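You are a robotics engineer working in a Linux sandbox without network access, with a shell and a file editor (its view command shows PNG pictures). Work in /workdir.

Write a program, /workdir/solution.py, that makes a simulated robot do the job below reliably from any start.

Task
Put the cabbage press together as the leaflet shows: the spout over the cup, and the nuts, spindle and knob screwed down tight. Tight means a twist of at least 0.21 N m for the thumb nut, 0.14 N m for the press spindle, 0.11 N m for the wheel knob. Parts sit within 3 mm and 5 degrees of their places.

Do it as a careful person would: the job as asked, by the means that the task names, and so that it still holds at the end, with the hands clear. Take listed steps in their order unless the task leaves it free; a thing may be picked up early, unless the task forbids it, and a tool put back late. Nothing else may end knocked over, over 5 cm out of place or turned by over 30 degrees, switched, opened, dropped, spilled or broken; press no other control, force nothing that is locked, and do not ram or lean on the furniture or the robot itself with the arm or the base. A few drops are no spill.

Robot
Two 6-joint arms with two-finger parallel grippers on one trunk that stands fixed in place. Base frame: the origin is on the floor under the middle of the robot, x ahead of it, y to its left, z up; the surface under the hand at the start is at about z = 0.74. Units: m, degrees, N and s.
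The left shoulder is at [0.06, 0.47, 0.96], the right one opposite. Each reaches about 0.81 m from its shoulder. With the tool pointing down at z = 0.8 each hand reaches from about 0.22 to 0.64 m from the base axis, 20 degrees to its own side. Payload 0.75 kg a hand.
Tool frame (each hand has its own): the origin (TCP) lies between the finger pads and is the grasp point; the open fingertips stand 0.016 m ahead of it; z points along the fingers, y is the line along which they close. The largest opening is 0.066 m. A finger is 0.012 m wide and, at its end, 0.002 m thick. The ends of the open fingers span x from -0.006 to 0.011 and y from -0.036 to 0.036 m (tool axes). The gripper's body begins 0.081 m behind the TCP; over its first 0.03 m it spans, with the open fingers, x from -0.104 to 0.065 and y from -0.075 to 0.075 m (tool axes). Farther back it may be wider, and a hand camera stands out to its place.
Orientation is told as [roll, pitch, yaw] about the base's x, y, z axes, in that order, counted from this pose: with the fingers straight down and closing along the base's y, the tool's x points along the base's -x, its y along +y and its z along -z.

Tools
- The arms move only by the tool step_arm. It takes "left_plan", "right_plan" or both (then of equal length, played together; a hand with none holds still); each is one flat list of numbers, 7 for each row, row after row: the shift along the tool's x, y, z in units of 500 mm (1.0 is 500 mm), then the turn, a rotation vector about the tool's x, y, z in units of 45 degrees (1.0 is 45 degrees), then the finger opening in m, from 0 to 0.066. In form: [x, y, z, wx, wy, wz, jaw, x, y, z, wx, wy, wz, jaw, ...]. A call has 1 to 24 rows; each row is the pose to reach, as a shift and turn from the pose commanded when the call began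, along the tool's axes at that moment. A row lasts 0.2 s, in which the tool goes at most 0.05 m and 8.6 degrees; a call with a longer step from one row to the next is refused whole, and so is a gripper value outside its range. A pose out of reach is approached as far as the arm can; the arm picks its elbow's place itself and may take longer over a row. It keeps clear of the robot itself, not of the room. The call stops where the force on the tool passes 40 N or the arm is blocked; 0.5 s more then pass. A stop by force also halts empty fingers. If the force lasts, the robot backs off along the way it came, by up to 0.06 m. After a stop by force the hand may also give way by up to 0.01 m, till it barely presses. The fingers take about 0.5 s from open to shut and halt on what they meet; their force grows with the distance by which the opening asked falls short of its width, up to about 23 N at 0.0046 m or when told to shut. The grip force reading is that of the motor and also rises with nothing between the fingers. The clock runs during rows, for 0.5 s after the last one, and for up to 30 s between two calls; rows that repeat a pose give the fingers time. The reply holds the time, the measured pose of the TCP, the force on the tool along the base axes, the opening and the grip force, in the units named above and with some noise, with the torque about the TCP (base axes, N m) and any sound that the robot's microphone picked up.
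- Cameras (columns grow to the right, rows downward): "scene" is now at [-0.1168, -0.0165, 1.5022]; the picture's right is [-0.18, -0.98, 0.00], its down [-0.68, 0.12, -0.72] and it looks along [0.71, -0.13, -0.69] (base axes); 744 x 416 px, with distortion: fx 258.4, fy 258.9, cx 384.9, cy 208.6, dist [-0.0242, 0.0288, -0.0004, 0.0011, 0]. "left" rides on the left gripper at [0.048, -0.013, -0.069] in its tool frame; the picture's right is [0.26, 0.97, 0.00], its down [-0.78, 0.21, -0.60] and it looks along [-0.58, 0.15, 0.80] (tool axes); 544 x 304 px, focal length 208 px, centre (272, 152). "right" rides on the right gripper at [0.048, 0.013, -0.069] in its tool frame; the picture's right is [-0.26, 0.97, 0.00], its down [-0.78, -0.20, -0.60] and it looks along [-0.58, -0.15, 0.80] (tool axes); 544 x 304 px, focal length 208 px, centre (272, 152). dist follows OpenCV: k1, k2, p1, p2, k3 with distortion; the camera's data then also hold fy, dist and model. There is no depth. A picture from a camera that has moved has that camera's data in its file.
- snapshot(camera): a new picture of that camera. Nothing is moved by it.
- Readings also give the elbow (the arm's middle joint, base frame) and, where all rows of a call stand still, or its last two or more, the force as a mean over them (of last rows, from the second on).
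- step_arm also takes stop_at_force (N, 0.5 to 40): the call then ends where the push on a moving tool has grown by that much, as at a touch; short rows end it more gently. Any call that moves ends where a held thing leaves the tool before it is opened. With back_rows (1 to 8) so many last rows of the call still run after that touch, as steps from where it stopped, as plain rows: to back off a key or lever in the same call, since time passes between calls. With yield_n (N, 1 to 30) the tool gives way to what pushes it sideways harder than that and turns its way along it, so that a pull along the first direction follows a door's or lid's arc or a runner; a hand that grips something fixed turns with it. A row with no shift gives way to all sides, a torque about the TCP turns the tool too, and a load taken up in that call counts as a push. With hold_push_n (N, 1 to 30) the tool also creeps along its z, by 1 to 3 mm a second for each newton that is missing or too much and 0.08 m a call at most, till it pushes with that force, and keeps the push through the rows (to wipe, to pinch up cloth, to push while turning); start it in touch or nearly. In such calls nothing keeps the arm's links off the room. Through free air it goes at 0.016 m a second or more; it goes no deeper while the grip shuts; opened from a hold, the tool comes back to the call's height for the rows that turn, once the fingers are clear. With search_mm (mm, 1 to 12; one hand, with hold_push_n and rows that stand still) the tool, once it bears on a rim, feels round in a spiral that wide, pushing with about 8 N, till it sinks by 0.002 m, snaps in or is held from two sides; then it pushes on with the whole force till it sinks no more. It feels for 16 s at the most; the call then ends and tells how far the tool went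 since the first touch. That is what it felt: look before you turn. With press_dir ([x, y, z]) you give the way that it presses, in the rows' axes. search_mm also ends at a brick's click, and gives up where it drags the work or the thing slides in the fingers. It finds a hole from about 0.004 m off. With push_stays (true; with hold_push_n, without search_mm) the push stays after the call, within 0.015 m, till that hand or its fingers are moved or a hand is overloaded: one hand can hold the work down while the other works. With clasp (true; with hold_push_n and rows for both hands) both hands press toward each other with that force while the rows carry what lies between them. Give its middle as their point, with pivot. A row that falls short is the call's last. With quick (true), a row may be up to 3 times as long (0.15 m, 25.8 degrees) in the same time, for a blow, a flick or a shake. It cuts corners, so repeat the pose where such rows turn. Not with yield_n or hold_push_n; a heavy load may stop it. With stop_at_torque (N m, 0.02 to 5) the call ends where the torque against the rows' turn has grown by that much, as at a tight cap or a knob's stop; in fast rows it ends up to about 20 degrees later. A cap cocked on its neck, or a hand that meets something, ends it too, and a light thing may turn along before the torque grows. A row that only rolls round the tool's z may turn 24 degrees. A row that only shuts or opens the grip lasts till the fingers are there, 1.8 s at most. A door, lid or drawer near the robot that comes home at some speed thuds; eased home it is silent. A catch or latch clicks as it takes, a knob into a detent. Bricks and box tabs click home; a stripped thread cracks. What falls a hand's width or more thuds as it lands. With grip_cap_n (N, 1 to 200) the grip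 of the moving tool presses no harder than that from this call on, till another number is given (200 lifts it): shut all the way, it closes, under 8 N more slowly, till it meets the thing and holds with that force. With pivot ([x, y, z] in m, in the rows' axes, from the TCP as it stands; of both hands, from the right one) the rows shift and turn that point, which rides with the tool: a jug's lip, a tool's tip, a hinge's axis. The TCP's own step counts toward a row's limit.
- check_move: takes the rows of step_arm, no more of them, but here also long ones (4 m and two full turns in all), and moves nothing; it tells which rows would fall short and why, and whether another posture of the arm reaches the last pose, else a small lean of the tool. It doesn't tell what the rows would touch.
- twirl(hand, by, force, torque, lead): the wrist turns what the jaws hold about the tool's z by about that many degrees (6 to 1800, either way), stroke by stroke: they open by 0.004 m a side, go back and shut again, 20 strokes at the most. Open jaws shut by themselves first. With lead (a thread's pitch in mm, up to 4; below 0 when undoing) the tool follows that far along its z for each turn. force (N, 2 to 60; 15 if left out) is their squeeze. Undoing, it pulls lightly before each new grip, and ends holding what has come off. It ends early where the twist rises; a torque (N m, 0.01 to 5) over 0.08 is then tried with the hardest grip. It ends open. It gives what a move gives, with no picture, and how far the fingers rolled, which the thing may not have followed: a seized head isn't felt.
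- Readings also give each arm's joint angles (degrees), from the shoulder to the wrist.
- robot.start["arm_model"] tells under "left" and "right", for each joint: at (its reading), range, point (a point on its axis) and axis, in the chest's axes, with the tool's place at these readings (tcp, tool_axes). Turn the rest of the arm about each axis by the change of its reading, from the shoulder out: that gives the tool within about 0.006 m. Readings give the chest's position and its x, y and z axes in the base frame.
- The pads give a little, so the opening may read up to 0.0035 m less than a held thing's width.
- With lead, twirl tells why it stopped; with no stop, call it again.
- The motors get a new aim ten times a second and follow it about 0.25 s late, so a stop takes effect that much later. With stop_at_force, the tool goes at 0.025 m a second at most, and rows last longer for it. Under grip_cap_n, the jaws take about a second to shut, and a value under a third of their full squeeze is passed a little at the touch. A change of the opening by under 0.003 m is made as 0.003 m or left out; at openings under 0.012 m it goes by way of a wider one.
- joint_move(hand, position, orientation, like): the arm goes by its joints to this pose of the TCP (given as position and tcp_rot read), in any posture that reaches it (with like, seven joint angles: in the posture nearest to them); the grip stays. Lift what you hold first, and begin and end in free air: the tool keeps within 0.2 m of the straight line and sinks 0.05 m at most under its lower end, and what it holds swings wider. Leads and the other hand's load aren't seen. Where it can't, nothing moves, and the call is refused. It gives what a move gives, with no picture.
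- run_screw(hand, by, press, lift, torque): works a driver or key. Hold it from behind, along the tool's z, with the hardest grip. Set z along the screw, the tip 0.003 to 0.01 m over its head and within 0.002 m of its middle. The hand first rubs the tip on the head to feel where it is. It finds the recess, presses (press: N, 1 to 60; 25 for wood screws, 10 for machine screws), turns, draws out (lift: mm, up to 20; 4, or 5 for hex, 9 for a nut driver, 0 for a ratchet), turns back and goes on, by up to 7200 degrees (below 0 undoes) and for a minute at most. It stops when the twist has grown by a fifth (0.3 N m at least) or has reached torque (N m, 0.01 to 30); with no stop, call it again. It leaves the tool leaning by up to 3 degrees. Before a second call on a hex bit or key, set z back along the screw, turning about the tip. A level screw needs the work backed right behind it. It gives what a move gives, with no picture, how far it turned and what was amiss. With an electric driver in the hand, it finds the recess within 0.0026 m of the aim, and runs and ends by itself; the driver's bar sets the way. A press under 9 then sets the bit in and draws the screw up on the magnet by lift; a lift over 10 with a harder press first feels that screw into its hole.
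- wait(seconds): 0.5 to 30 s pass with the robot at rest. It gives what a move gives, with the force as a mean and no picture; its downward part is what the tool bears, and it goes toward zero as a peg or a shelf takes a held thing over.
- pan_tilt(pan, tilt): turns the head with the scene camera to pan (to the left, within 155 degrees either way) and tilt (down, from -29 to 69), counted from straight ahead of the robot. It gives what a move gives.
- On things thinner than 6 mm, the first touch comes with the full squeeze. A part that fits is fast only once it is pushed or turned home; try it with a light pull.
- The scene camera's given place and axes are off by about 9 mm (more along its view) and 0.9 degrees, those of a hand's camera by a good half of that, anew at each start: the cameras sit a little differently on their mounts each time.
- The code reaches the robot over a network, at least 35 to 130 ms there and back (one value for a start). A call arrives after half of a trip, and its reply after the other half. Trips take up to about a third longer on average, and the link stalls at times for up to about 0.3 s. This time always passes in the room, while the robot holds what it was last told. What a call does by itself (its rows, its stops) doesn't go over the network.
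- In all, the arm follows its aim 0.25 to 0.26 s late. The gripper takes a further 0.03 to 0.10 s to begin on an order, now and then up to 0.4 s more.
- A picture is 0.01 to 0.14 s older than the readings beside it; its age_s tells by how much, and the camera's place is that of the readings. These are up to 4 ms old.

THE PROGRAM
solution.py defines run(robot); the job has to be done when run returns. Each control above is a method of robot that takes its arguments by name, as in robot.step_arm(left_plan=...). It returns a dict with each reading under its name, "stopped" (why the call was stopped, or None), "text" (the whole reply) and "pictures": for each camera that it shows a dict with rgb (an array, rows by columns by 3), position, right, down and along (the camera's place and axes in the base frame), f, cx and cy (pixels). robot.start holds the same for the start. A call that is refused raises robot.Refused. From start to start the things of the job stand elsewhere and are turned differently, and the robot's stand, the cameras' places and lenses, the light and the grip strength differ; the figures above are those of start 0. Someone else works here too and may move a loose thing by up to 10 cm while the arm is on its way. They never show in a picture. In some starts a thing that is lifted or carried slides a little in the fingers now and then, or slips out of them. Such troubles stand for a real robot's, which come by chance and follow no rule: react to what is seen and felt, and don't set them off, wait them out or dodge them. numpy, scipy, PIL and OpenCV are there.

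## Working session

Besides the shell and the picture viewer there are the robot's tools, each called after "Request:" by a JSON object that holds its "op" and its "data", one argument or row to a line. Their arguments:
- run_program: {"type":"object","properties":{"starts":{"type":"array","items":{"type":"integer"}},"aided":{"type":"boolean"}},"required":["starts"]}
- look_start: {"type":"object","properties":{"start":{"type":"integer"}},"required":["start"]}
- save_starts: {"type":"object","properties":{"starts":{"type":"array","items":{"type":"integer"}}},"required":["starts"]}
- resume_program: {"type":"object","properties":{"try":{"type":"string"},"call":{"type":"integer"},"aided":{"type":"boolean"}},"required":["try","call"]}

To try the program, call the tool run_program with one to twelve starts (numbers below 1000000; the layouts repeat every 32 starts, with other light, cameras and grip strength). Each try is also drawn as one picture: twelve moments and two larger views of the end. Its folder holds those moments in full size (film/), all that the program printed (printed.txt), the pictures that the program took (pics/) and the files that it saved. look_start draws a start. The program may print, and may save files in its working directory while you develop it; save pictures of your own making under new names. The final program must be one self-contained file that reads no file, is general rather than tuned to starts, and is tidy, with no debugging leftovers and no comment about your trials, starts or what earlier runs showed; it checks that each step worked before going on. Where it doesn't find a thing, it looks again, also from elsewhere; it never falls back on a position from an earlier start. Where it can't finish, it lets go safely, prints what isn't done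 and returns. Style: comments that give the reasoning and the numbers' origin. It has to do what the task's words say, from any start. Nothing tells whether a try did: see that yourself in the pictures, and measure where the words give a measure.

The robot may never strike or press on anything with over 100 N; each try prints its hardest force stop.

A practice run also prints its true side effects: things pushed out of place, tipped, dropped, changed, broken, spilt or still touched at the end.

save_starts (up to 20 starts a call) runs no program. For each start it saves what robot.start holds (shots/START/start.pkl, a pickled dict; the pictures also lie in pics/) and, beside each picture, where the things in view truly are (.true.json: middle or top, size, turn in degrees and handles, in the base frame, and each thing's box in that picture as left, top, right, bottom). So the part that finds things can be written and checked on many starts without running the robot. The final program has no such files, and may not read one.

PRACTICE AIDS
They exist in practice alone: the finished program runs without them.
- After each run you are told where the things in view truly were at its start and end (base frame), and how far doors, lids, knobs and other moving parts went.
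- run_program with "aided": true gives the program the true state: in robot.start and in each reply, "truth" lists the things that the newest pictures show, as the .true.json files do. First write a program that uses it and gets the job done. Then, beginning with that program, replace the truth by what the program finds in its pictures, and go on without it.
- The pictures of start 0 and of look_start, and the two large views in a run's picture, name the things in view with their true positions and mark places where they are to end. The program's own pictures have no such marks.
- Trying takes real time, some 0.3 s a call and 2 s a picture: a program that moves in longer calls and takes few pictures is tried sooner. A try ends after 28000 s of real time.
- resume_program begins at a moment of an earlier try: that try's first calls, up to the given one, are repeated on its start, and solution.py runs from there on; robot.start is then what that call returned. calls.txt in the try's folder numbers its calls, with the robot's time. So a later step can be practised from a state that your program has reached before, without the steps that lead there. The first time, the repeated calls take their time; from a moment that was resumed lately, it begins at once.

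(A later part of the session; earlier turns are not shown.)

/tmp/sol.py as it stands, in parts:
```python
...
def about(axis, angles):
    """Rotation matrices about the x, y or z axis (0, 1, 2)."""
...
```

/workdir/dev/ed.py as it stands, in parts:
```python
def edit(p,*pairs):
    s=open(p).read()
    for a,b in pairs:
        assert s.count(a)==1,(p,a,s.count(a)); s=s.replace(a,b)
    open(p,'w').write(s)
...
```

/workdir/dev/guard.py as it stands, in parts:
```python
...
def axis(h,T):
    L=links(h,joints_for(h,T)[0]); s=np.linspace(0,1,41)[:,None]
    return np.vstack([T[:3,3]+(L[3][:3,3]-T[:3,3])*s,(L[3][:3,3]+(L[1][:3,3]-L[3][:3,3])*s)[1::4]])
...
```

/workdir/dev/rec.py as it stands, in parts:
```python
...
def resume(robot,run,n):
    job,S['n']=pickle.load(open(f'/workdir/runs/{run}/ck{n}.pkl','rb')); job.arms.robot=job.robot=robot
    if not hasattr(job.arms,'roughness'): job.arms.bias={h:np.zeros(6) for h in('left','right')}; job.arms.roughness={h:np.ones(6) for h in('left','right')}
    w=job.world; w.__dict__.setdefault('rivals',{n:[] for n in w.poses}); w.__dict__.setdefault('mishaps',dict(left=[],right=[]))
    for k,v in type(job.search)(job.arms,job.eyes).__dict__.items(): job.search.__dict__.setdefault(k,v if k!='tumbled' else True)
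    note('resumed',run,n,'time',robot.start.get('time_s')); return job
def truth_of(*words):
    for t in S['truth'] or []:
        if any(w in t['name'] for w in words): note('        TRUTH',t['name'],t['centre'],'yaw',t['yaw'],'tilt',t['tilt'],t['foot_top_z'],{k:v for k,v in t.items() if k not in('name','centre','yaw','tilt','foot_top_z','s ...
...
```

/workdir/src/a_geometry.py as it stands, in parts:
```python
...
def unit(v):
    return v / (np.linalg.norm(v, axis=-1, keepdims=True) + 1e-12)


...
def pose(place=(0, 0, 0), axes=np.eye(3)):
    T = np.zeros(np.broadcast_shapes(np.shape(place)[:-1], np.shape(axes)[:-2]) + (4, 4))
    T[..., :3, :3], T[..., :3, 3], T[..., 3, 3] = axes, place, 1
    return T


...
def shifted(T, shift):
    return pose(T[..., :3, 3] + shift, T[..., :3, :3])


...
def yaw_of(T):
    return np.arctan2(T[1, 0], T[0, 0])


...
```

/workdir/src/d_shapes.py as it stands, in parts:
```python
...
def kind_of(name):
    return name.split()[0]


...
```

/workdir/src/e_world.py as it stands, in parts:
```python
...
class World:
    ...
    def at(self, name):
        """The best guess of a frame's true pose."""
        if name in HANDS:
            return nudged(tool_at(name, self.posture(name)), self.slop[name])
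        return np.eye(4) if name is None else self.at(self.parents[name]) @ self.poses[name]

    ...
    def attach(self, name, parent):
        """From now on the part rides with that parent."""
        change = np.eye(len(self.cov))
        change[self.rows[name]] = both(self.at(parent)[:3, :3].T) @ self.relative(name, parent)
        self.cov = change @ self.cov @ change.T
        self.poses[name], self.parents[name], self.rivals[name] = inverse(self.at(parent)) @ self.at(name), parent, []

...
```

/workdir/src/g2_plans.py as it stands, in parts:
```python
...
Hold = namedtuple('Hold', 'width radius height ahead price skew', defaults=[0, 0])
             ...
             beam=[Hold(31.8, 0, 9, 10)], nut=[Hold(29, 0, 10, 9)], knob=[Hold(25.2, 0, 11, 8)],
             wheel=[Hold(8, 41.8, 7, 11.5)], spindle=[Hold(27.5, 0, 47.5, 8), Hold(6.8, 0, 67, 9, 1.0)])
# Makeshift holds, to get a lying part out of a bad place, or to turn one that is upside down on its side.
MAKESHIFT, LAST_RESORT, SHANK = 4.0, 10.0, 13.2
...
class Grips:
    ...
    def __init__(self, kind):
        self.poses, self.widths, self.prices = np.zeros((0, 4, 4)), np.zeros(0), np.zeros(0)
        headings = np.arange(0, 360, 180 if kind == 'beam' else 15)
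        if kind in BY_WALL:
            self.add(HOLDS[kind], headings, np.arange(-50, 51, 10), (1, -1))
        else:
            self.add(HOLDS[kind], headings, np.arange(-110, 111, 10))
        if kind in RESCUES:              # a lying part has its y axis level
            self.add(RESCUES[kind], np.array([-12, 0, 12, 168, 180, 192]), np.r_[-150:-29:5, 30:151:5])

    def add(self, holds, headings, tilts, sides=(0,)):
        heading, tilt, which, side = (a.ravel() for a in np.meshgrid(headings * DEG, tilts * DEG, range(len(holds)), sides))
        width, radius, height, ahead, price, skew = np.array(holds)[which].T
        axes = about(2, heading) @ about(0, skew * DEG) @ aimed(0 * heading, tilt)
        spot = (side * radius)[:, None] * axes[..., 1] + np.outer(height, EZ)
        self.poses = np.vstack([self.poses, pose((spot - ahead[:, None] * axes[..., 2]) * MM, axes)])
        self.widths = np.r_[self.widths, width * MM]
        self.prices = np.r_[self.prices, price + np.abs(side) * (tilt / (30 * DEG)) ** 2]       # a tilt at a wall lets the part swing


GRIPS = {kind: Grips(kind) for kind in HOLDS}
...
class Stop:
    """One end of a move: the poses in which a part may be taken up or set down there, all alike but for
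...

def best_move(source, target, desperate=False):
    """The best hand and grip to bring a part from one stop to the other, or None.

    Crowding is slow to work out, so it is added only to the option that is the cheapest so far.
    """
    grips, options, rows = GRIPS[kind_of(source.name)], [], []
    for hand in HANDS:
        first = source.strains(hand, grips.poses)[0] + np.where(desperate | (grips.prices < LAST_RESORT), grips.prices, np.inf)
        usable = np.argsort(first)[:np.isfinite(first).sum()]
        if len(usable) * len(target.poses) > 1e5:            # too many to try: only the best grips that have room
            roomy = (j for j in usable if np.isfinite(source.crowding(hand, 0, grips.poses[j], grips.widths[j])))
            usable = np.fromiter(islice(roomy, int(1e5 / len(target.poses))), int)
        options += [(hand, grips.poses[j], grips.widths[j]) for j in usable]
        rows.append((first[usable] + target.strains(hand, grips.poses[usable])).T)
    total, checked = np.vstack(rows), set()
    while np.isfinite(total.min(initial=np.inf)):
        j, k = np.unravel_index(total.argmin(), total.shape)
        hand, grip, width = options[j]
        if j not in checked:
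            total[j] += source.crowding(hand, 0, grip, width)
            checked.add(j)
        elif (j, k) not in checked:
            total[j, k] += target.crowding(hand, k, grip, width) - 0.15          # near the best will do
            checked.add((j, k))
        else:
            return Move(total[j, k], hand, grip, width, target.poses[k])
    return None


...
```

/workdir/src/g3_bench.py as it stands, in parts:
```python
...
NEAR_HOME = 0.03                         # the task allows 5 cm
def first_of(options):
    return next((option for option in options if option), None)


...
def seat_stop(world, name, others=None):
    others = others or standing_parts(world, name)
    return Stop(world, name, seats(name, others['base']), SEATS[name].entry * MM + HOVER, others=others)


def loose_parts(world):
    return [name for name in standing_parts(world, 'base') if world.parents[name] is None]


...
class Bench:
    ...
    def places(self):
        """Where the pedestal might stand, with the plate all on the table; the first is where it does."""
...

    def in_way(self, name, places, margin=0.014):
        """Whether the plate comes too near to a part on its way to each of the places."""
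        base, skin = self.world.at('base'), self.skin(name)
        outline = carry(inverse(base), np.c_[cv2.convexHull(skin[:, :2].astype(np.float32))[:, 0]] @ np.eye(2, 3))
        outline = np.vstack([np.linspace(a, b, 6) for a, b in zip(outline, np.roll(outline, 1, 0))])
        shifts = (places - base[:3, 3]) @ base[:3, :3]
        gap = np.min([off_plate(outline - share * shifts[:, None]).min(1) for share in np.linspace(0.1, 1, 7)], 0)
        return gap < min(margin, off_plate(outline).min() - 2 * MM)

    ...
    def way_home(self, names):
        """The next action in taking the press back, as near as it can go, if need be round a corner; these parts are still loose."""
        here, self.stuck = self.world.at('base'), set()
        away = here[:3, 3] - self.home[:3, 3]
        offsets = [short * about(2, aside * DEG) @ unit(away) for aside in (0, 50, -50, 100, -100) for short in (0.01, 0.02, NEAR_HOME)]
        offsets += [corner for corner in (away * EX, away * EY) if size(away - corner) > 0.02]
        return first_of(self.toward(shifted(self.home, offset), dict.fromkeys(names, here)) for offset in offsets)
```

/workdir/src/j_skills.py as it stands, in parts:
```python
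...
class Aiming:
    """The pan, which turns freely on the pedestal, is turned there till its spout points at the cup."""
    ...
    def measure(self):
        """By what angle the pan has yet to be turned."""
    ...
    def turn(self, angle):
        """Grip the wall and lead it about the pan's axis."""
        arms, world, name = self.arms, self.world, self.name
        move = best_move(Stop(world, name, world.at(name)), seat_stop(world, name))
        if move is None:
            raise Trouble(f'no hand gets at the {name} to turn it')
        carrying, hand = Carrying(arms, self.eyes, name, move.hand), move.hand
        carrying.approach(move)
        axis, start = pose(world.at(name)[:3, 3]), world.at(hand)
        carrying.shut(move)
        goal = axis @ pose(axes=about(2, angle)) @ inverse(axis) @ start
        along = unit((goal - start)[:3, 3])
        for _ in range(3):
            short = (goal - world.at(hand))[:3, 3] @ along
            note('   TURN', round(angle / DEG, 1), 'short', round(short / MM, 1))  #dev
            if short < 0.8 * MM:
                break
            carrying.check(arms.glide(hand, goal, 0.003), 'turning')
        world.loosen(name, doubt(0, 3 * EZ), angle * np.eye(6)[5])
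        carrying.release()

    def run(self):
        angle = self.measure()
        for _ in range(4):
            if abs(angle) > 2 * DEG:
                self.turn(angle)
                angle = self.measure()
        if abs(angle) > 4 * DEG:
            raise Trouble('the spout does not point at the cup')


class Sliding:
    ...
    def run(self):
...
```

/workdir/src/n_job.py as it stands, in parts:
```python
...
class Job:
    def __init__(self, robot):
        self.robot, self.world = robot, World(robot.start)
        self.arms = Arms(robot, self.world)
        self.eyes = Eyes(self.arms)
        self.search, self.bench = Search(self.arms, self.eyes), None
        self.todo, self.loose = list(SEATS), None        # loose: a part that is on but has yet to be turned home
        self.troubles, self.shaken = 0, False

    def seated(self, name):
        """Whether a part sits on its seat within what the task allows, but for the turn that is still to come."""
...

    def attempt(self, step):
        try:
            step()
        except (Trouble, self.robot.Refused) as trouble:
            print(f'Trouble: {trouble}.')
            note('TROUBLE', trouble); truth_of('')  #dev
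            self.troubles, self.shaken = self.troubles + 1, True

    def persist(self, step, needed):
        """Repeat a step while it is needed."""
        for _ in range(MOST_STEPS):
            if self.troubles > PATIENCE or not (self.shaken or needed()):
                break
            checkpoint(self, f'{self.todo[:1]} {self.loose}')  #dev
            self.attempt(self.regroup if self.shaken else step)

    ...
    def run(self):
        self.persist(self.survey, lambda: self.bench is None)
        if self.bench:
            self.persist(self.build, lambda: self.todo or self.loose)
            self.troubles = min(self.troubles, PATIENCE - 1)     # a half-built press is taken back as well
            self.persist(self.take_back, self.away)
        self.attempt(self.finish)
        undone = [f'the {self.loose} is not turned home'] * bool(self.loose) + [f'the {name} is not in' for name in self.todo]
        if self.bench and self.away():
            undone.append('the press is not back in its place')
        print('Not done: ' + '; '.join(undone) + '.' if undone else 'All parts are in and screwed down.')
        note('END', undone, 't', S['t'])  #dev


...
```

```bash
cd /workdir; cp -r src bak/c15_src; cat src/i_eyes.py; cat dev/ed.py; sed -n 1,200p dev/mock.py
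```

```text
from h_arms import *

# ----------------------------------------------------------------------------
# Looking.
# ----------------------------------------------------------------------------


def white_balance(rgb):
    """Gains that make the table grey; it is the commonest bright colour."""
    colours = rgb[::2, ::2].reshape(-1, 3) / 255
    light = colours.mean(1)
    bright = colours[(light > np.percentile(light, 55)) & (light < 0.96)]
    off = np.linalg.norm(tint_of(bright) - np.median(tint_of(bright), 0), axis=1)
    table = np.median(bright[off <= np.median(off)], 0)
    return table.mean() / table


class Eyes:
    def __init__(self, arms):
        self.arms, self.world, self.balance = arms, arms.world, {}

    def picture(self, camera):
        reply = self.arms.robot.snapshot(camera=camera)
        shot = reply['pictures'][camera]
        note_picture(self.world, camera, reply)  #dev
        if camera not in self.balance:
            self.balance[camera] = white_balance(shot['rgb'])
        return Picture(shot, self.balance[camera])

    def weigh(self, camera, picture, name):
        """Fit a part's rivals, too, and go over to the pose that the pictures so far favour."""
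        world, T = self.world, self.world.at(name)
        if not world.rivals[name]:
            return
        ways, fits = [(np.eye(4), 0.0)] + world.rivals[name], []
        for way in (T @ S for S, _ in ways):
            swing = passed_on(pose(middle_of(name, way)), way)
            slack = doubt(np.array([2.5, 2.5, 1]), np.array([5, 5, 5] if name == 'spindle' else [1, 1, 8]))
            fits.append(Fit(world, camera + ' camera', picture, name, Guess(swing @ slack @ swing.T, step_between(T, way))).run())
        if all(fit.count for fit in fits):
            scores = np.array([lead + fit.evidence() for (_, lead), fit in zip(ways, fits)])
            best = scores.argmax()
            note('        WAYS', name, [(round(lean_of(f.result()) / DEG), round(float(f.quality), 2), round(float(s - scores[best]))) for f, s in zip(fits, scores)], 'SWITCH' * int(best > 0))  #dev
            world.rivals[name] = [(ways[k][0], scores[k] - scores[best]) for k in np.argsort(-scores)[1:] if scores[k] > scores[best] - 30]
            if best:
                world.recast(name, fits[best].result())

    def best_fit(self, camera, picture, name):
        """A part may have slid in the fingers or been pushed, so other guesses are tried, too. They must fit clearly better.

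        The hand's own camera tells badly how a held part leans, so there a fit that is good stays.
        """
        world, fit = self.world, Fit(self.world, camera + ' camera', picture, name).run()
        if name in HANDS or world.parents[name] == 'base':
            return fit
        holder = world.parents[name]
        if fit.quality < {None: GOOD_FIT + 0.15, camera: 0.78}.get(holder, np.inf):
            others = [Fit(world, camera + ' camera', picture, name, guess).run() for guess in world.guesses(name)]
            wide = max(others, key=lambda other: other.quality * (other.count > 0.7 * fit.count) - 3 * size(other.guess.step))
            if wide.quality > max(1.15 * fit.quality + 0.03, GOOD_FIT + 0.12 * bool(holder)) and wide.count > max(0.7 * fit.count, 30):
                note_fit(fit, False)  #dev
                return wide
        return fit

    def fit(self, camera, picture, name):
        """Fit one thing to a picture, and take the fit in if it is good. Its count is 0 if the thing is out of sight."""
        if camera in HANDS and name not in HANDS:
            self.weigh(camera, picture, name)
        fit, stuff = self.best_fit(camera, picture, name), self.world.solids(name)[0][0].stuff
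        if fit.fails() and stuff in TINT and picture.glare.any():
            note_fit(fit, False); note('        PAINTED')  #dev
            fit = max(fit, self.best_fit(camera, picture.painted(stuff), name), key=lambda other: other.quality)
        note_fit(fit, fit.holds())  #dev
        if fit.holds():
            fit.absorb()
        return fit

    def look(self, camera, *names):
        """Take a picture and fit the named things; returns those that were found."""
        picture = self.picture(camera)
        return [name for name in names if self.fit(camera, picture, name).holds()]

    def look_at_press(self, camera, *names):
        """The same for the press as far as it stands, and the named things."""
        built = [name for name in self.world.parts() if self.world.parents[name] == 'base' and name not in names]
        return self.look(camera, 'base', *built[::-1], *names)

    def sees(self, hand, T, point):
        """Whether nothing but the thing at the point itself lies on the line of sight from that tool pose."""
        eye = (T @ self.world.poses[hand + ' camera'])[:3, 3]
        balls = np.c_[np.linspace(eye, point + 0.045 * unit(eye - point), 25), np.zeros(25)]
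        other = arm_cloud(OTHER[hand], self.world.posture(OTHER[hand]), self.world.opening[OTHER[hand]])
        return Room(self.world, hand, other=other, floor=False).gaps(balls) > 2 * MM

    def face(self, hand, point, far, slant, heading=None):
        """Bring a hand's camera to where it sees a point. False if there is no such place."""
        room = Room(self.world, hand, other=self.arms.cloud(OTHER[hand]))
        for T in viewpoints(self.world, hand, point, far, slant, heading)[:400]:
            if room.around(T, self.arms.jaw[hand], self.arms.load(hand)) > 0.025 and self.sees(hand, T, point):
                self.arms.travel(hand, T)
                return True
        return False

    def spun(self, camera, picture, name, T):
        """A round part's pose with the yaw at which its spout or spokes show best."""
        def support(T):
            solids, first = self.world.solids(name, T), DETAIL[name]
            edges = Edges(picture, self.world.at(camera + ' camera'), solids[first:], solids[:first], 2)
            return edges.support(edges.at, 1) * len(edges) / (len(edges) + 8) if len(edges) else 0
        return max((T @ pose(axes=about(2, yaw * DEG)) for yaw in np.arange(0, 360 if name == 'pan' else 120, 2)), key=support)

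    def find_mouth(self, hand):
        """Measure the pan's yaw from the front. The spout's flanks mirror the room, but its mouth is a black spot in a bright ring."""
        world, T = self.world, self.world.at('pan')
        if not self.face(hand, carry(T, MOUTH), 0.15, 55 * DEG, yaw_of(T) + np.pi):
            return False
        picture = self.picture(hand)
        if not [self.fit(hand, picture, name) for name in ('base', 'cup', 'pan')][-1].holds():
            return False
        yaws, lifts = (a.ravel() for a in np.meshgrid(np.arange(-30, 30.1, 0.25) * DEG, np.arange(-1, 2.1, 0.5) * MM))
        trials, ring = world.at('pan') @ pose(np.outer(lifts, EZ), about(2, yaws)), about(0, np.arange(0, 360, 30) * DEG) @ EY
        spots = np.c_[MOUTH + np.vstack([1.5 * MM * ring, 4.3 * MM * ring]), np.zeros(24)]
        pixels = picture.pixels(moved(inverse(world.at(hand + ' camera')) @ trials, spots)[..., :3])
        light = np.log(picture.sample(pixels).mean(-1) + 0.06)
        contrast = np.percentile(light[:, 12:], 15, axis=1) - light[:, :12].mean(1)
        note('   MOUTH', round(yaws[contrast.argmax()] / DEG, 1), 'contrast', round(contrast.max(), 2), 'second', round(contrast[np.abs(yaws - yaws[contrast.argmax()]) > 5 * DEG].max(), 2), 'from', (carry(inverse(T), world.at(hand + ' camera')[:3, 3]) - MOUTH).round(2))  #dev
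        if contrast.max() < 0.25:        # the mouth has 0.3 in a blurred picture and 1 in a sharp one; other spots have about 0.1
            return False
        world.loosen('pan', doubt(0, 30 * EZ))
        world.assume('pan', hand + ' camera', trials[contrast.argmax()], np.eye(6)[5], [0.5 * DEG])
        return True
def edit(p,*pairs):
    s=open(p).read()
    for a,b in pairs:
        assert s.count(a)==1,(p,a,s.count(a)); s=s.replace(a,b)
    open(p,'w').write(s)
def between(p,a,b,new):
    s=open(p).read(); i=s.index(a); j=s.index(b,i) if b else len(s); open(p,'w').write(s[:i]+new+s[j:])
"""mock.py LAYOUT.. : the job on a kinematic stand-in, with fits replaced by the truth. Finds crashes and planning dead ends."""
import sys; sys.path[:0]=['/workdir/dev','/workdir/src']
from rec import *
import n_job,i_eyes,m_search
from n_job import *
import dry,lay,traceback,json
class Refused(Exception): pass
def layout(s,w):
    f=f'/workdir/dev/layouts/{s%32}.pkl'
    if os.path.exists(f):
        P,front=pickle.load(open(f,'rb'))
        for n,T in P.items(): w.add(n,T,doubt(1,1))
        return front
    dry.fill(w,dry.merged(lay.things(s)),spin=np.random.default_rng(s).uniform(0,6.28)); b=w.at('base')[:3,3]; w.add('leaflet',standing(b[0]+.165,b[1]),doubt(1,1)); return b[0]-.25
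def rest(n,T):
    k=kind_of(n); m=middle_of(n,T)*[1,1,0]
    if lean_of(T)<.6 or k not in ON_SIDE: return standing(*T[:2,3],yaw_of(T))
    return shifted(lying(k,180) if lean_of(T)>2.5 else lying(k,ON_SIDE[k],np.degrees(np.arctan2(T[1,2],T[0,2]))),m)
class Robot:
    Refused=Refused
    def __init__(s,n):
        s.start=pickle.load(open(f'/workdir/shots/{n%32}/start.pkl','rb')); w=World(s.start); s.front=layout(n,w); s.T={k:w.at(k) for k in w.parts()}
        s.q={h:w.joints[h].copy() for h in HANDS}; s.cmd={h:tool_at(h,s.q[h]+sag(h,s.q[h],0)) for h in HANDS}; s.open=dict.fromkeys(HANDS,.066); s.held=dict.fromkeys(HANDS); s.on=set(); s.t=0; s.M=dict.fromkeys(HANDS,0.); s.wind={}; s.worst=(1,''); s.events=[]; s.views=[]
    def reading(s,stopped=None):
        r=dict(time_s=round(s.t,1),stopped=stopped,text=stopped or '')
        for h in HANDS:
            T=tool_at(h,s.q[h]); r[h+'_position']=T[:3,3]; r[h+'_tcp_rot']=Rotation.from_matrix(T[:3,:3]@FINGERS_DOWN).as_euler('xyz',degrees=True)
            r.update({h+'_ft_force':[0,0,0],h+'_moment':[0,0,s.M[h]],h+'_gripper_width':s.open[h],h+'_gripper_force':33 if s.held[h] else 0,h+'_joint angles':[0]*7})
        return r
    def seat(s,n): return s.T['base']@pose(np.multiply(SEATS[n].place,MM))
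    def go(s,h,T):
        c,sp=joints_for(h,T); q=s.q[h]; A=tool_at(h,q)
        if joints_for(h,T)[0][4]<5*DEG: print('wrist straight')
        n=s.held[h][0] if s.held[h] else None
        for _ in range(3):
            g=sag(h,q,WEIGHT.get(kind_of(n or 'x'),0)); f=FRICTION+LOADED_FRICTION*abs(g); q=np.clip(s.q[h],c-g-f,c-g+f)
        d=q[5]-s.q[h][5]; s.q[h]=q; B=tool_at(h,q)
        if n and n!='base':
            if n in s.on and kind_of(n) in THREADS:
                th=THREADS[kind_of(n)]; z=s.T[n][2,3]-d/2/np.pi*th.pitch*MM; lo=s.seat(n)[2,3]-th.length*MM
                s.wind[n]=s.wind.get(n,0)+max(lo-z,0)/MM/th.pitch*360; s.T[n][2,3]=max(z,lo); s.M[h]=.14+min(.45,.026*s.wind[n])
            else:
                s.T[n]=B@s.held[h][1]; near=size((s.T[n]-s.seat(n))[:2,3])<6*MM; lo=s.seat(n)[2,3] if near else rest(n,s.T[n])[2,3]-(0.004 if n=='spindle' else 0)
                if s.T[n][2,3]<lo and B[2,3]<A[2,3]+1e-4:
                    B=shifted(B,(lo-s.T[n][2,3])*EZ); s.q[h]=joints_for(h,B)[0]; s.T[n]=B@s.held[h][1]
    def jaw(s,h,j):
        T=tool_at(h,s.q[h])
        if s.held[h] and j>s.open[h]:
            n=s.held[h][0]; s.held[h]=None
            if n!='base' and n not in s.on:
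                if size((s.T[n]-s.seat(n))[:2,3])<3*MM: s.T[n]=pose(s.seat(n)[:3,3],about(2,yaw_of(s.T[n])+(n=='pan' and not s.events and not s.events.append(1))*.15)); s.on.add(n)
                else: s.T[n]=rest(n,s.T[n])
        if not s.held[h]:
            if j<s.open[h]:
                ys=np.linspace(-s.open[h]/2,s.open[h]/2,133)
                for z in (.008,.011) if not any("nut" in n and lean_of(U)>2 and size((U-T)[:3,3])<.04 for n,U in s.T.items()) else (.013,):
                  for x in (0,.002,-.002):
                    P=carry(T,np.c_[0*ys+x,ys,0*ys+z])
                    for n,U in s.T.items():
                        if s.held[h]: break
                        ins=np.min([so.distance(carry(inverse(U@so.frame),P)) for so in SHAPES[kind_of(n)]],0)<0
                        if n=='base': ins=np.min([so.distance(carry(inverse(U@so.frame),carry(T,np.c_[0*ys+x,ys,0*ys+z-.006]))) for so in SHAPES['base']],0)<0
                        if ins.any() and np.ptp(ys[ins])>j:
                            post=abs(carry(inverse(s.T['base']),T[:3,3])[2]-.07)<.04 and (n=='base' or 'sleeve' in n and n in s.on)
                            s.open[h]=np.ptp(ys[ins])+.0003; s.held[h]=('base',T[:3,3]-post_of(h,s.T['base'])) if post else (n,inverse(T)@U)
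                            if n in s.on and kind_of(n) not in THREADS and not post: s.on.remove(n)
            if not s.held[h]: s.open[h]=j
    def step_arm(s,left_plan=None,right_plan=None,**o):
        plans={h:np.reshape(p,(-1,7)) for h,p in (('left',left_plan),('right',right_plan)) if p is not None}; c0=dict(s.cmd); s.t+=.7
        for h,p in plans.items():
            assert len(p)<=24; Ts=[np.eye(4)]+[pose(r[:3]*.5,turn(r[3:6]*45*DEG)) for r in p]
            for A,B in zip(Ts,Ts[1:]):
                d=step_between(A,B)
                if size(d[:3])>.0501 or size(d[3:])>(24 if size(d[:3])<.001 else 8.61)*DEG: raise Refused(f'row too long {d}')
        for k in range(len(next(iter(plans.values())))):
            s.t+=.2
            for h,p in plans.items():
                r=p[k]; s.cmd[h]=c0[h]@pose(r[:3]*.5,turn(r[3:6]*45*DEG)); s.go(h,s.cmd[h]); s.jaw(h,r[6])
                if not s.held[h] or k%2==0:
                    g=Room(None,h,{n:T for n,T in s.T.items() if not(s.held[h] and (n==s.held[h][0] or s.held[h][0]=='base' and n in s.on))}).gaps(arm_cloud(h,s.q[h],s.open[h]))
                    if g<s.worst[0]: s.worst=(float(g),f't={s.t:.0f}')
            if all(s.held[h] and s.held[h][0]=='base' for h in HANDS):
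                l,r=(tool_at(h,s.q[h])[:3,3]-s.held[h][1] for h in HANDS); B=standing(*(l+r)[:2]/2,np.arctan2(*(l-r)[1::-1])-np.pi/2); D=B@inverse(s.T['base'])
                for n in s.on: s.T[n]=D@s.T[n]
                s.T['base']=B
        return s.reading()
    def joint_move(s,hand,position,orientation,like=None):
        s.cmd[hand]=pose(position,Rotation.from_euler('xyz',orientation,degrees=True).as_matrix()@FINGERS_DOWN); s.go(hand,s.cmd[hand]); s.t+=.9; return s.reading()
    def pan_tilt(s,**k): return s.reading()
def picture(s,camera): s.arms.robot.t+=.2; return None
class F:
    def __init__(s,r): s.r=r
    def holds(s): return s.r is True
    def fails(s): return s.r is False
def fit(*a): return F(fit0(*a))
def fit0(s,camera,pic,name):
    w,R=s.world,s.arms.robot
    if name in HANDS or name not in R.T: return None
    if camera!='scene':
        p=carry(inverse(w.at(camera+' camera')),carry(w.at(name),MIDDLE[kind_of(name)]))
        if p[2]<0 or abs(p[0]/p[2])>1.5 or abs(p[1]/p[2])>1.: return None
    if size((R.T[name]-w.at(name))[:3,3])>.1 or size(middle_of(name,R.T[name])-middle_of(name,w.at(name)))>.02: return False
    if w.parents[name] is None and lean_of(R.T[name])>.4 and name!='spindle': R.T[name]=pose(middle_of(name,R.T[name])-w.at(name)[:3,:3]@MIDDLE[kind_of(name)],w.at(name)[:3,:3])
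    w.loosen(name,doubt(1,1)); w.assume(name,None,R.T[name],np.eye(6),[.1*MM]*3+[.1*DEG]*3)
    for h in HANDS: w.offsets[h]*=0; w.slop[h]*=0
    w.poses[name]=inverse(w.at(w.parents[name]))@R.T[name]; return True
def survey(s):
    R=s.arms.robot; s.world.cov*=1e-6
    for n,T in R.T.items(): s.world.add(n,T.copy(),doubt(1,1))
    for h in HANDS: s.arms.play({h:s.arms.line(h,shifted(s.arms.aim[h],max(1.06-s.arms.aim[h][2,3],0)*EZ))}); s.arms.play({h:s.arms.line(h,PARK[h])})
    return R.front
def refind(s,*a):
    R=s.arms.robot
    for n,T in R.T.items():
        if n in s.world.poses and s.world.parents[n] is None: s.world.add(n,T.copy(),doubt(1,1))
    for h in HANDS: s.arms.travel(h,PARK[h])
    s.world.lost.clear()
def find_mouth(s,hand):
    w=s.world; T=w.at('pan')
    if not s.face(hand, carry(T, MOUTH), 0.15, 55 * DEG, yaw_of(T) + np.pi): print('no mouth view',hand); return False
    e=carry(inverse(T),w.at(hand+' camera')[:3,3])-MOUTH; s.arms.robot.views.append((round(size(e),2),round(np.degrees(np.arctan2(e[1],e[0]))),round(np.degrees(np.arcsin(e[2]/size(e))))))
    return fit0(s,hand,None,'pan')
Eyes.find_mouth=find_mouth
Eyes.picture,Eyes.fit,Search.survey,Search.update=picture,fit,survey,refind
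def one(n,verbose=False,hook=None):
    R=Robot(n); S['quiet']=not verbose; j=Job(R); acts=[]; act=j.act; t0=time.process_time()
    def rec(a):
        acts.append(f'>>({a.how[0][0,3]:.2f},{a.how[0][1,3]:.2f})' if a.what=='slide' else ('~' if a.what=='relay' else '')+f'{a.name[:2]}{a.name[-1]}:{a.how.hand[0]}{a.how.cost:.1f}')
        if hook: hook(R,j,a)
        return act(a)
    j.act=rec
    try: j.run(); end='done' if len(R.on)==12 else 'INCOMPLETE'
    except Trouble as t: end=f'TROUBLE {t}'
    except Exception: end='CRASH '+traceback.format_exc()[-900:]
    print(n,' '.join(acts),'|',end,f't={R.t:.0f} gap={R.worst[0]*1000:.0f}@{R.worst[1]} cpu={time.process_time()-t0:.0f} {R.views}',flush=True)
if __name__=='__main__':
    for n in sys.argv[1:]:
        if n!='-v': one(int(n),'-v' in sys.argv)
```

```bash
cd /workdir/dev; export OMP_NUM_THREADS=1 OPENBLAS_NUM_THREADS=1; cat > /tmp/e.py <<'E'
from ed import *
edit('../src/g2_plans.py',
("spindle=[Hold(27.5, 0, 47.5, 8), Hold(6.8, 0, 67, 9, 1.0)])\n",
 "spindle=[Hold(27.5, 0, 47.5, 8), Hold(6.8, 0, 67, 9, 1.0)],\n             spout=[Hold(10.2, 73, 12.7, 10)])           # only to turn the pan by, once the basket is in\n"),
("headings = np.arange(0, 360, 180 if kind == 'beam' else 15)","headings = np.arange(0, 360, 180 if kind in ('beam', 'spout') else 15)"),
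("spot = (side * radius)[:, None] * axes[..., 1] + np.outer(height, EZ)",
 "spot = radius[:, None] * np.where(side[:, None], side[:, None] * axes[..., 1], EX) + np.outer(height, EZ)"),
("def best_move(source, target, desperate=False):","def best_move(source, target, desperate=False, by=None):"),
("    grips, options, rows = GRIPS[kind_of(source.name)], [], []\n","    grips, options, rows = GRIPS[by or kind_of(source.name)], [], []\n"),
)
edit('../src/g3_bench.py',
('''    def in_way(self, name, places, margin=0.014):
        """Whether the plate comes too near to a part on its way to each of the places."""
        base, skin = self.world.at('base'), self.skin(name)
''','''    def in_way(self, name, places, base=None, margin=0.014):
        """Whether the plate comes too near to a part on its way to each of the places, from a pose or from where it is."""
        base, skin = self.world.at('base') if base is None else base, self.skin(name)
'''),
('''        """The next action in taking the press back, as near as it can go, if need be round a corner; these parts are still loose."""
        here, self.stuck = self.world.at('base'), set()
        away = here[:3, 3] - self.home[:3, 3]
        offsets = [short * about(2, aside * DEG) @ unit(away) for aside in (0, 50, -50, 100, -100) for short in (0.01, 0.02, NEAR_HOME)]
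''','''        """The next action in taking the press back, as near as it can go; these parts are still loose.

        A push on the slant falls nearly all to one arm, so where there is room the press first goes sideways.
        """
        here, self.stuck = self.world.at('base'), set()
        away = here[:3, 3] - self.home[:3, 3]
        clear = not any(self.in_way(name, self.home[None, :3, 3], shifted(self.home, away * EX))[0] for name in loose_parts(self.world))
        offsets = [away * EX] if clear and np.abs(away[:2]).min() > 0.045 else []
        offsets += [short * about(2, aside * DEG) @ unit(away) for aside in (0, 50, -50, 100, -100) for short in (0.01, 0.02, NEAR_HOME)]
'''))
edit('../src/j_skills.py',
('''        """Grip the wall and lead it about the pan's axis."""
        arms, world, name = self.arms, self.world, self.name
        move = best_move(Stop(world, name, world.at(name)), seat_stop(world, name))
''','''        """Grip the wall, or else the spout, and lead it about the pan's axis."""
        arms, world, name = self.arms, self.world, self.name
        move = first_of(best_move(Stop(world, name, world.at(name)), seat_stop(world, name), by=by) for by in (name, 'spout'))
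'''),
('''    def run(self):
        angle = self.measure()
        for _ in range(4):
            if abs(angle) > 2 * DEG:
''','''    def run(self, within=2 * DEG):
        """The task allows 5 degrees, and the measure is good to about 1."""
        angle = self.measure()
        for _ in range(4):
            if abs(angle) > within:
'''))
edit('../src/n_job.py',
("        self.troubles, self.shaken = 0, False\n\n","        self.troubles, self.shaken, self.aimed = 0, False, False\n\n"),
('''    def attempt(self, step):
''','''    def check_spout(self):
        """The later steps may have turned the pan."""
        Aiming(self.arms, self.eyes, 'pan').run(3.3 * DEG)
        self.world.attach('pan', 'base')
        self.aimed = True

    def attempt(self, step):
'''),
('''            self.persist(self.take_back, self.away)
''','''            self.persist(self.take_back, self.away)
            self.persist(self.check_spout, lambda: not (self.aimed or self.todo))
'''),
('''            undone.append('the press is not back in its place')
''','''            undone.append('the press is not back in its place')
        if not (self.aimed or self.todo):
            undone.append('the spout is not seen to point at the cup')
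'''))
E
python3 -c "import sys; sys.path.insert(0,'.'); exec(open('/tmp/e.py').read())"; sed -n 1,179p ../src/e_world.py
```

```text
from d_shapes import *

# ----------------------------------------------------------------------------
# What is known: one Kalman filter over the arms' errors, the cameras' mounts and the parts.
# ----------------------------------------------------------------------------

# The tool lies some mm and some degrees off its reading; nearly all of that is a fixed
# offset of each joint. The rest, the slop, changes over about a hand's breadth of travel.
SLOP, SLOP_TRAVEL = doubt(0.6, 0.2), 0.15
MODEL_ERROR = doubt(0.15, 0.25)          # no picture places a part better than its shape is known
Guess = namedtuple('Guess', 'cov step', defaults=[np.zeros((6, 6)), np.zeros(6)])        # of how a part has moved unseen


class World:
    """A tree of frames. Each has a pose in its parent's frame and six rows of the covariance."""

    def __init__(self, start):
        self.poses, self.parents, self.rows, self.cov = {}, {}, {}, np.zeros((0, 0))
        self.joints, self.offsets, self.slop, self.opening = {}, {}, {}, {}
        self.lost, self.random = set(), np.random.default_rng(0)       # lost: parts whose place is not known
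        self.rivals = {}                 # other ways in which a part may lie: (pose in its frame, by how many edges that fits better)
        self.mishaps = {hand: [] for hand in HANDS}                    # tool poses at which something went wrong
        for hand in HANDS:
            tool = read_pose(start, hand)
            self.joints[hand], self.offsets[hand], self.slop[hand] = joints_for(hand, tool)[0], np.zeros(6), np.zeros(6)
            back = np.linalg.inv(jacobian(hand, np.array([0, 20, 70, 0, 90, 0]) * DEG))
            self.reserve(hand + ' offsets', back @ doubt(4, 3) @ back.T + np.eye(6) * (0.4 * DEG) ** 2)
            self.reserve(hand, SLOP)
            self.add(hand + ' camera', inverse(tool) @ Picture(start['pictures'][hand]).told, doubt(4.5, 0.5), hand)
        self.update(start)

    def reserve(self, name, cov):
        if name not in self.rows:
            self.rows[name] = slice(len(self.cov), len(self.cov) + 6)
            self.cov = np.pad(self.cov, (0, 6))
        rows = self.rows[name]
        self.cov[rows], self.cov[:, rows] = 0, 0
        self.cov[rows, rows] = cov

    def add(self, name, T, cov, parent=None):
        self.reserve(name, cov)
        self.poses[name], self.parents[name], self.rivals[name] = T, parent, []

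    def forget(self, name):
        self.poses.pop(name, None)
        self.lost.discard(name)

    def swap(self, one, other):
        for table in (self.poses, self.parents, self.rows, self.rivals):
            table[one], table[other] = table[other], table[one]

    def update(self, reading):
        """Follow the arms' readings."""
        for hand in HANDS:
            tool, rows = read_pose(reading, hand), self.rows[hand]
            step = step_between(tool_at(hand, self.joints[hand]), tool)
            kept = np.exp(-(size(step[:3]) + 0.1 * size(step[3:])) / SLOP_TRAVEL)
            self.slop[hand] *= kept
            self.cov[rows] *= kept
            self.cov[:, rows] *= kept
            self.cov[rows, rows] += (1 - kept ** 2) * SLOP
            self.joints[hand], self.opening[hand] = joints_for(hand, tool)[0], reading[hand + '_gripper_width']

    def posture(self, hand):
        return self.joints[hand] + self.offsets[hand]

    def at(self, name):
        """The best guess of a frame's true pose."""
        if name in HANDS:
            return nudged(tool_at(name, self.posture(name)), self.slop[name])
        return np.eye(4) if name is None else self.at(self.parents[name]) @ self.poses[name]

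    def leverage(self, name):
        """How a frame is nudged by each of the filter's unknowns."""
        J = np.zeros((6, len(self.cov)))
        if name in HANDS:
            J[:, self.rows[name + ' offsets']], J[:, self.rows[name]] = jacobian(name, self.posture(name)), np.eye(6)
        elif name is not None:
            above = self.at(self.parents[name])
            J = passed_on(above, self.at(name)) @ self.leverage(self.parents[name])
            J[:, self.rows[name]] += both(above[:3, :3])
        return J

    def relative(self, name, other):
        """The same, as seen from another frame."""
        return self.leverage(name) - passed_on(self.at(other), self.at(name)) @ self.leverage(other)

    def spread(self, name, other=None):
        J = self.relative(name, other)
        return J @ self.cov @ J.T

    def attach(self, name, parent):
        """From now on the part rides with that parent."""
        change = np.eye(len(self.cov))
        change[self.rows[name]] = both(self.at(parent)[:3, :3].T) @ self.relative(name, parent)
        self.cov = change @ self.cov @ change.T
        self.poses[name], self.parents[name], self.rivals[name] = inverse(self.at(parent)) @ self.at(name), parent, []

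    def drop(self, name):
        self.attach(name, None)
        self.lost.add(name)

    def loosen(self, name, cov, step=np.zeros(6)):
        """The part has moved by about that step; both are in the base frame's axes."""
        inner = both(self.at(self.parents[name])[:3, :3].T)
        self.cov[self.rows[name], self.rows[name]] += inner @ cov @ inner.T
        self.poses[name] = nudged(self.poses[name], inner @ step)

    def recast(self, name, T):
        """Take a loose part to lie at pose T instead; its rivals stay where they are."""
        before = self.at(name)
        self.loosen(name, doubt(1.5, 2), step_between(before, T))
        self.rivals[name] = [(inverse(T) @ before @ S, lead) for S, lead in self.rivals[name]]

    def suspect(self, name):
        """A part that has fallen or may have rolled looks much the same in other poses: note them as its rivals."""
        T, kind, ways = self.at(name), kind_of(name), []
        if kind == 'spindle' and lean_of(T) > 20 * DEG:
            ways = [end_for_end(T, COLLAR)]
        elif kind in SQUAT:
            shift = middle_of(name, T) - middle_of(name, lying(kind, lean_of(T) / DEG))
            ways = [lying(kind, lean) for lean in SQUAT[kind]] + [lying(kind, ON_SIDE[kind], yaw) for yaw in range(0, 360, 30)]
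            ways = [shifted(way, shift) for way in ways if way[:3, 2] @ T[:3, 2] < np.cos(20 * DEG)]
        self.rivals[name] = [(inverse(T) @ way, 0.0) for way in ways]

    def absorb(self, J, weight, pull):
        """Take in a measurement of J @ unknowns, given by its weight matrix and weighted value."""
        gain = self.cov @ J.T @ np.linalg.inv(np.eye(len(J)) + weight @ J @ self.cov @ J.T)
        change = gain @ pull
        self.cov -= gain @ weight @ J @ self.cov
        self.cov = (self.cov + self.cov.T) / 2
        for hand in HANDS:
            self.offsets[hand] += change[self.rows[hand + ' offsets']]
            self.slop[hand] += change[self.rows[hand]]
        for name, T in self.poses.items():
            self.poses[name] = nudged(T, change[self.rows[name]])

    def assume(self, name, other, T, ways, deviations):
        """Contact tells that the part lies at pose T, seen from other, along the given nudges."""
        ways, weight = np.atleast_2d(ways), np.diag(np.asarray(deviations, float) ** -2)
        self.absorb(ways @ self.relative(name, other), weight, weight @ ways @ step_between(self.at(name), T))

    def play(self, name, shift, tilt, spin=0):
        """The covariance of a held part's slide in the fingers; the deviations are in the tool's axes, but spin is about the vertical."""
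        pads = self.at(self.parents[name]) @ pose(0.008 * EZ)
        M, R = passed_on(pads, self.at(name)), both(pads[:3, :3])
        return M @ (R @ doubt(np.array(shift), np.array(tilt)) @ R.T + doubt(0, spin * EZ)) @ M.T

    def guesses(self, name):
        """How a part may have moved unseen: a held one slides down or swings, a standing one is pushed or rolls."""
        if self.parents[name] in HANDS:
            swing = 6 if kind_of(name) in BY_WALL else 0.5
            cov = self.play(name, (3, 0.5, 3), (swing, 6, swing / 2)) + doubt(3 * EZ, 0)
            return [Guess(cov, -drop * MM * np.eye(6)[2]) for drop in (0, 12, 24)]
        askew = lean_of(self.at(name)) > 3 * DEG
        return [Guess(doubt(np.array([5, 5, 2 if askew else 0.3]), np.array([4, 4, 6] if askew else [0.2, 0.2, 4])))]

    def parts(self):
        return [name for name in self.poses if kind_of(name) in SHAPES and not {name, self.parents[name]} & self.lost]

    def held(self, hand):
        return next((name for name in self.parts() if self.parents[name] == hand), None)

    def solids(self, name, T=None):
        """(solid, pose) pairs of a part, or of a hand's fingers."""
        T = self.at(name) if T is None else T
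        if name in HANDS:
            return [(solid, T @ pose(side * EY * self.opening[name] / 2)) for side in FINGERS for solid in FINGERS[side]]
        return [(solid, T @ solid.frame) for solid in SHAPES[kind_of(name)]]

    def scenery(self, eye, name):
        """All else that may hide a thing or lie behind it."""
        pairs = [pair for other in [*self.parts(), *HANDS] if other != name for pair in self.solids(other)]
        for hand in HANDS:
            if self.parents[eye] != hand:
                upper, _, rolled, bent, tool = links(hand, self.posture(hand))
                pairs += [(UPPER, upper @ pose(axes=about(1, np.arctan2(*UPPER_ARM[::2])))), (LOWER_ARM, rolled),
                          (WRIST, bent), *[(block, tool) for block in (RAIL, MOTOR, CAMERA, BRACKET)]]
        return pairs + [(PLATFORM, np.eye(4))]
```

```bash
cd /workdir; cat > solution.py <<'E'
import sys; sys.path[:0]=['/workdir/dev','/workdir/src']
from rec import *
from n_job import *
def run(robot):
    job=resume(robot,'062_start233',809); job.aimed=False
    home=job.bench.home
    def back():
        job.troubles=0
        job.persist(job.take_back, job.away); truth_of('base','pan'); print('at', job.world.at('base')[:3,3].round(3), round(yaw_of(job.world.at('base'))/DEG,1),'goal',job.bench.home[:3,3].round(3))
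    def spout():
        job.aimed=False; job.troubles=0
        job.persist(job.check_spout, lambda: not job.aimed); print('aimed',job.aimed)
    back(); spout()
    for a in (9,-12):
        job.attempt(lambda: Aiming(job.arms,job.eyes,'pan').turn(a*DEG)); job.world.attach('pan','base'); spout()
    job.bench.home=pose((0.46,0.10,TABLE),home[:3,:3]); back()
    job.bench.home=home; back(); spout()
    job.attempt(job.finish)
E
```

```text
(no output)
```

Request:
{"op": "resume_program", "data": {
  "try": "062_start233",
  "call": 809,
  "aided": true
}}

```text
start 233: the program ran to its end; ended at 1710 s after 199 calls; force stops 0; side effects: none; picture: runs/064_start233/film.png
truly, at the start (base frame, m): juice cup middle [0.435, 0.124, 0.753], turned -89.0 degrees; juice pan middle [0.48, 0.301, 0.755], turned -71.0 degrees; slatted press basket middle [0.654, 0.167, 0.771], turned 55.0 degrees; press plunger middle [0.465, -0.248, 0.772], turned 174.0 degrees; column sleeve middle [0.669, -0.238, 0.812], turned -107.0 degrees; column sleeve middle [0.652, -0.29, 0.812], turned -107.0 degrees; cross beam middle [0.555, -0.285, 0.748], turned -85.0 degrees; hand wheel middle [0.419, -0.382, 0.747], turned -138.0 degrees; thumb nut middle [0.421, -0.098, 0.747], turned -84.0 degrees; thumb nut middle [0.42, -0.04, 0.747], turned 30.0 degrees; press spindle middle [0.649, -0.415, 0.754], turned -68.0 degrees; wheel knob middle [0.656, 0.277, 0.751], turned 77.0 degrees; press base middle [0.569, -0.04, 0.823], turned -90.0 degrees; peg board middle [0.651, -0.295, 0.758], turned -107.0 degrees
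truly, at the end (base frame, m): juice cup middle [0.503, -0.04, 0.767], turned -105.0 degrees; juice pan middle [0.572, -0.039, 0.795], turned -90.0 degrees; slatted press basket middle [0.582, -0.038, 0.821], turned 39.0 degrees; press plunger middle [0.584, -0.039, 0.827], turned -157.0 degrees; column sleeve middle [0.581, 0.046, 0.814], turned -130.0 degrees; column sleeve middle [0.583, -0.124, 0.814], turned -59.0 degrees; cross beam middle [0.583, -0.038, 0.883], turned -89.0 degrees; hand wheel middle [0.582, -0.038, 0.924], turned -164.0 degrees; thumb nut middle [0.584, -0.124, 0.898], turned 74.0 degrees; thumb nut middle [0.581, 0.046, 0.898], turned -160.0 degrees; press spindle middle [0.583, -0.038, 0.902], turned 1.0 degrees; wheel knob middle [0.583, -0.038, 0.942], turned 123.0 degrees; blue pot lid middle [0.41, 0.555, 0.755], turned -90.0 degrees; purple pot lid middle [0.497, 0.505, 0.755], turned -90.0 degrees; green pot lid middle [0.41, 0.64, 0.755], turned -90.0 degrees; red pot lid middle [0.497, 0.59, 0.755], turned -90.0 degrees
at [ 0.583 -0.045  0.74 ] -0.6 goal [ 0.595 -0.042  0.74 ]
aimed True
aimed True
aimed True
at [0.473 0.102 0.74 ] -1.6 goal [0.46 0.1  0.74]
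at [ 0.583 -0.042  0.74 ] 0.6 goal [ 0.595 -0.042  0.74 ]
aimed True
```

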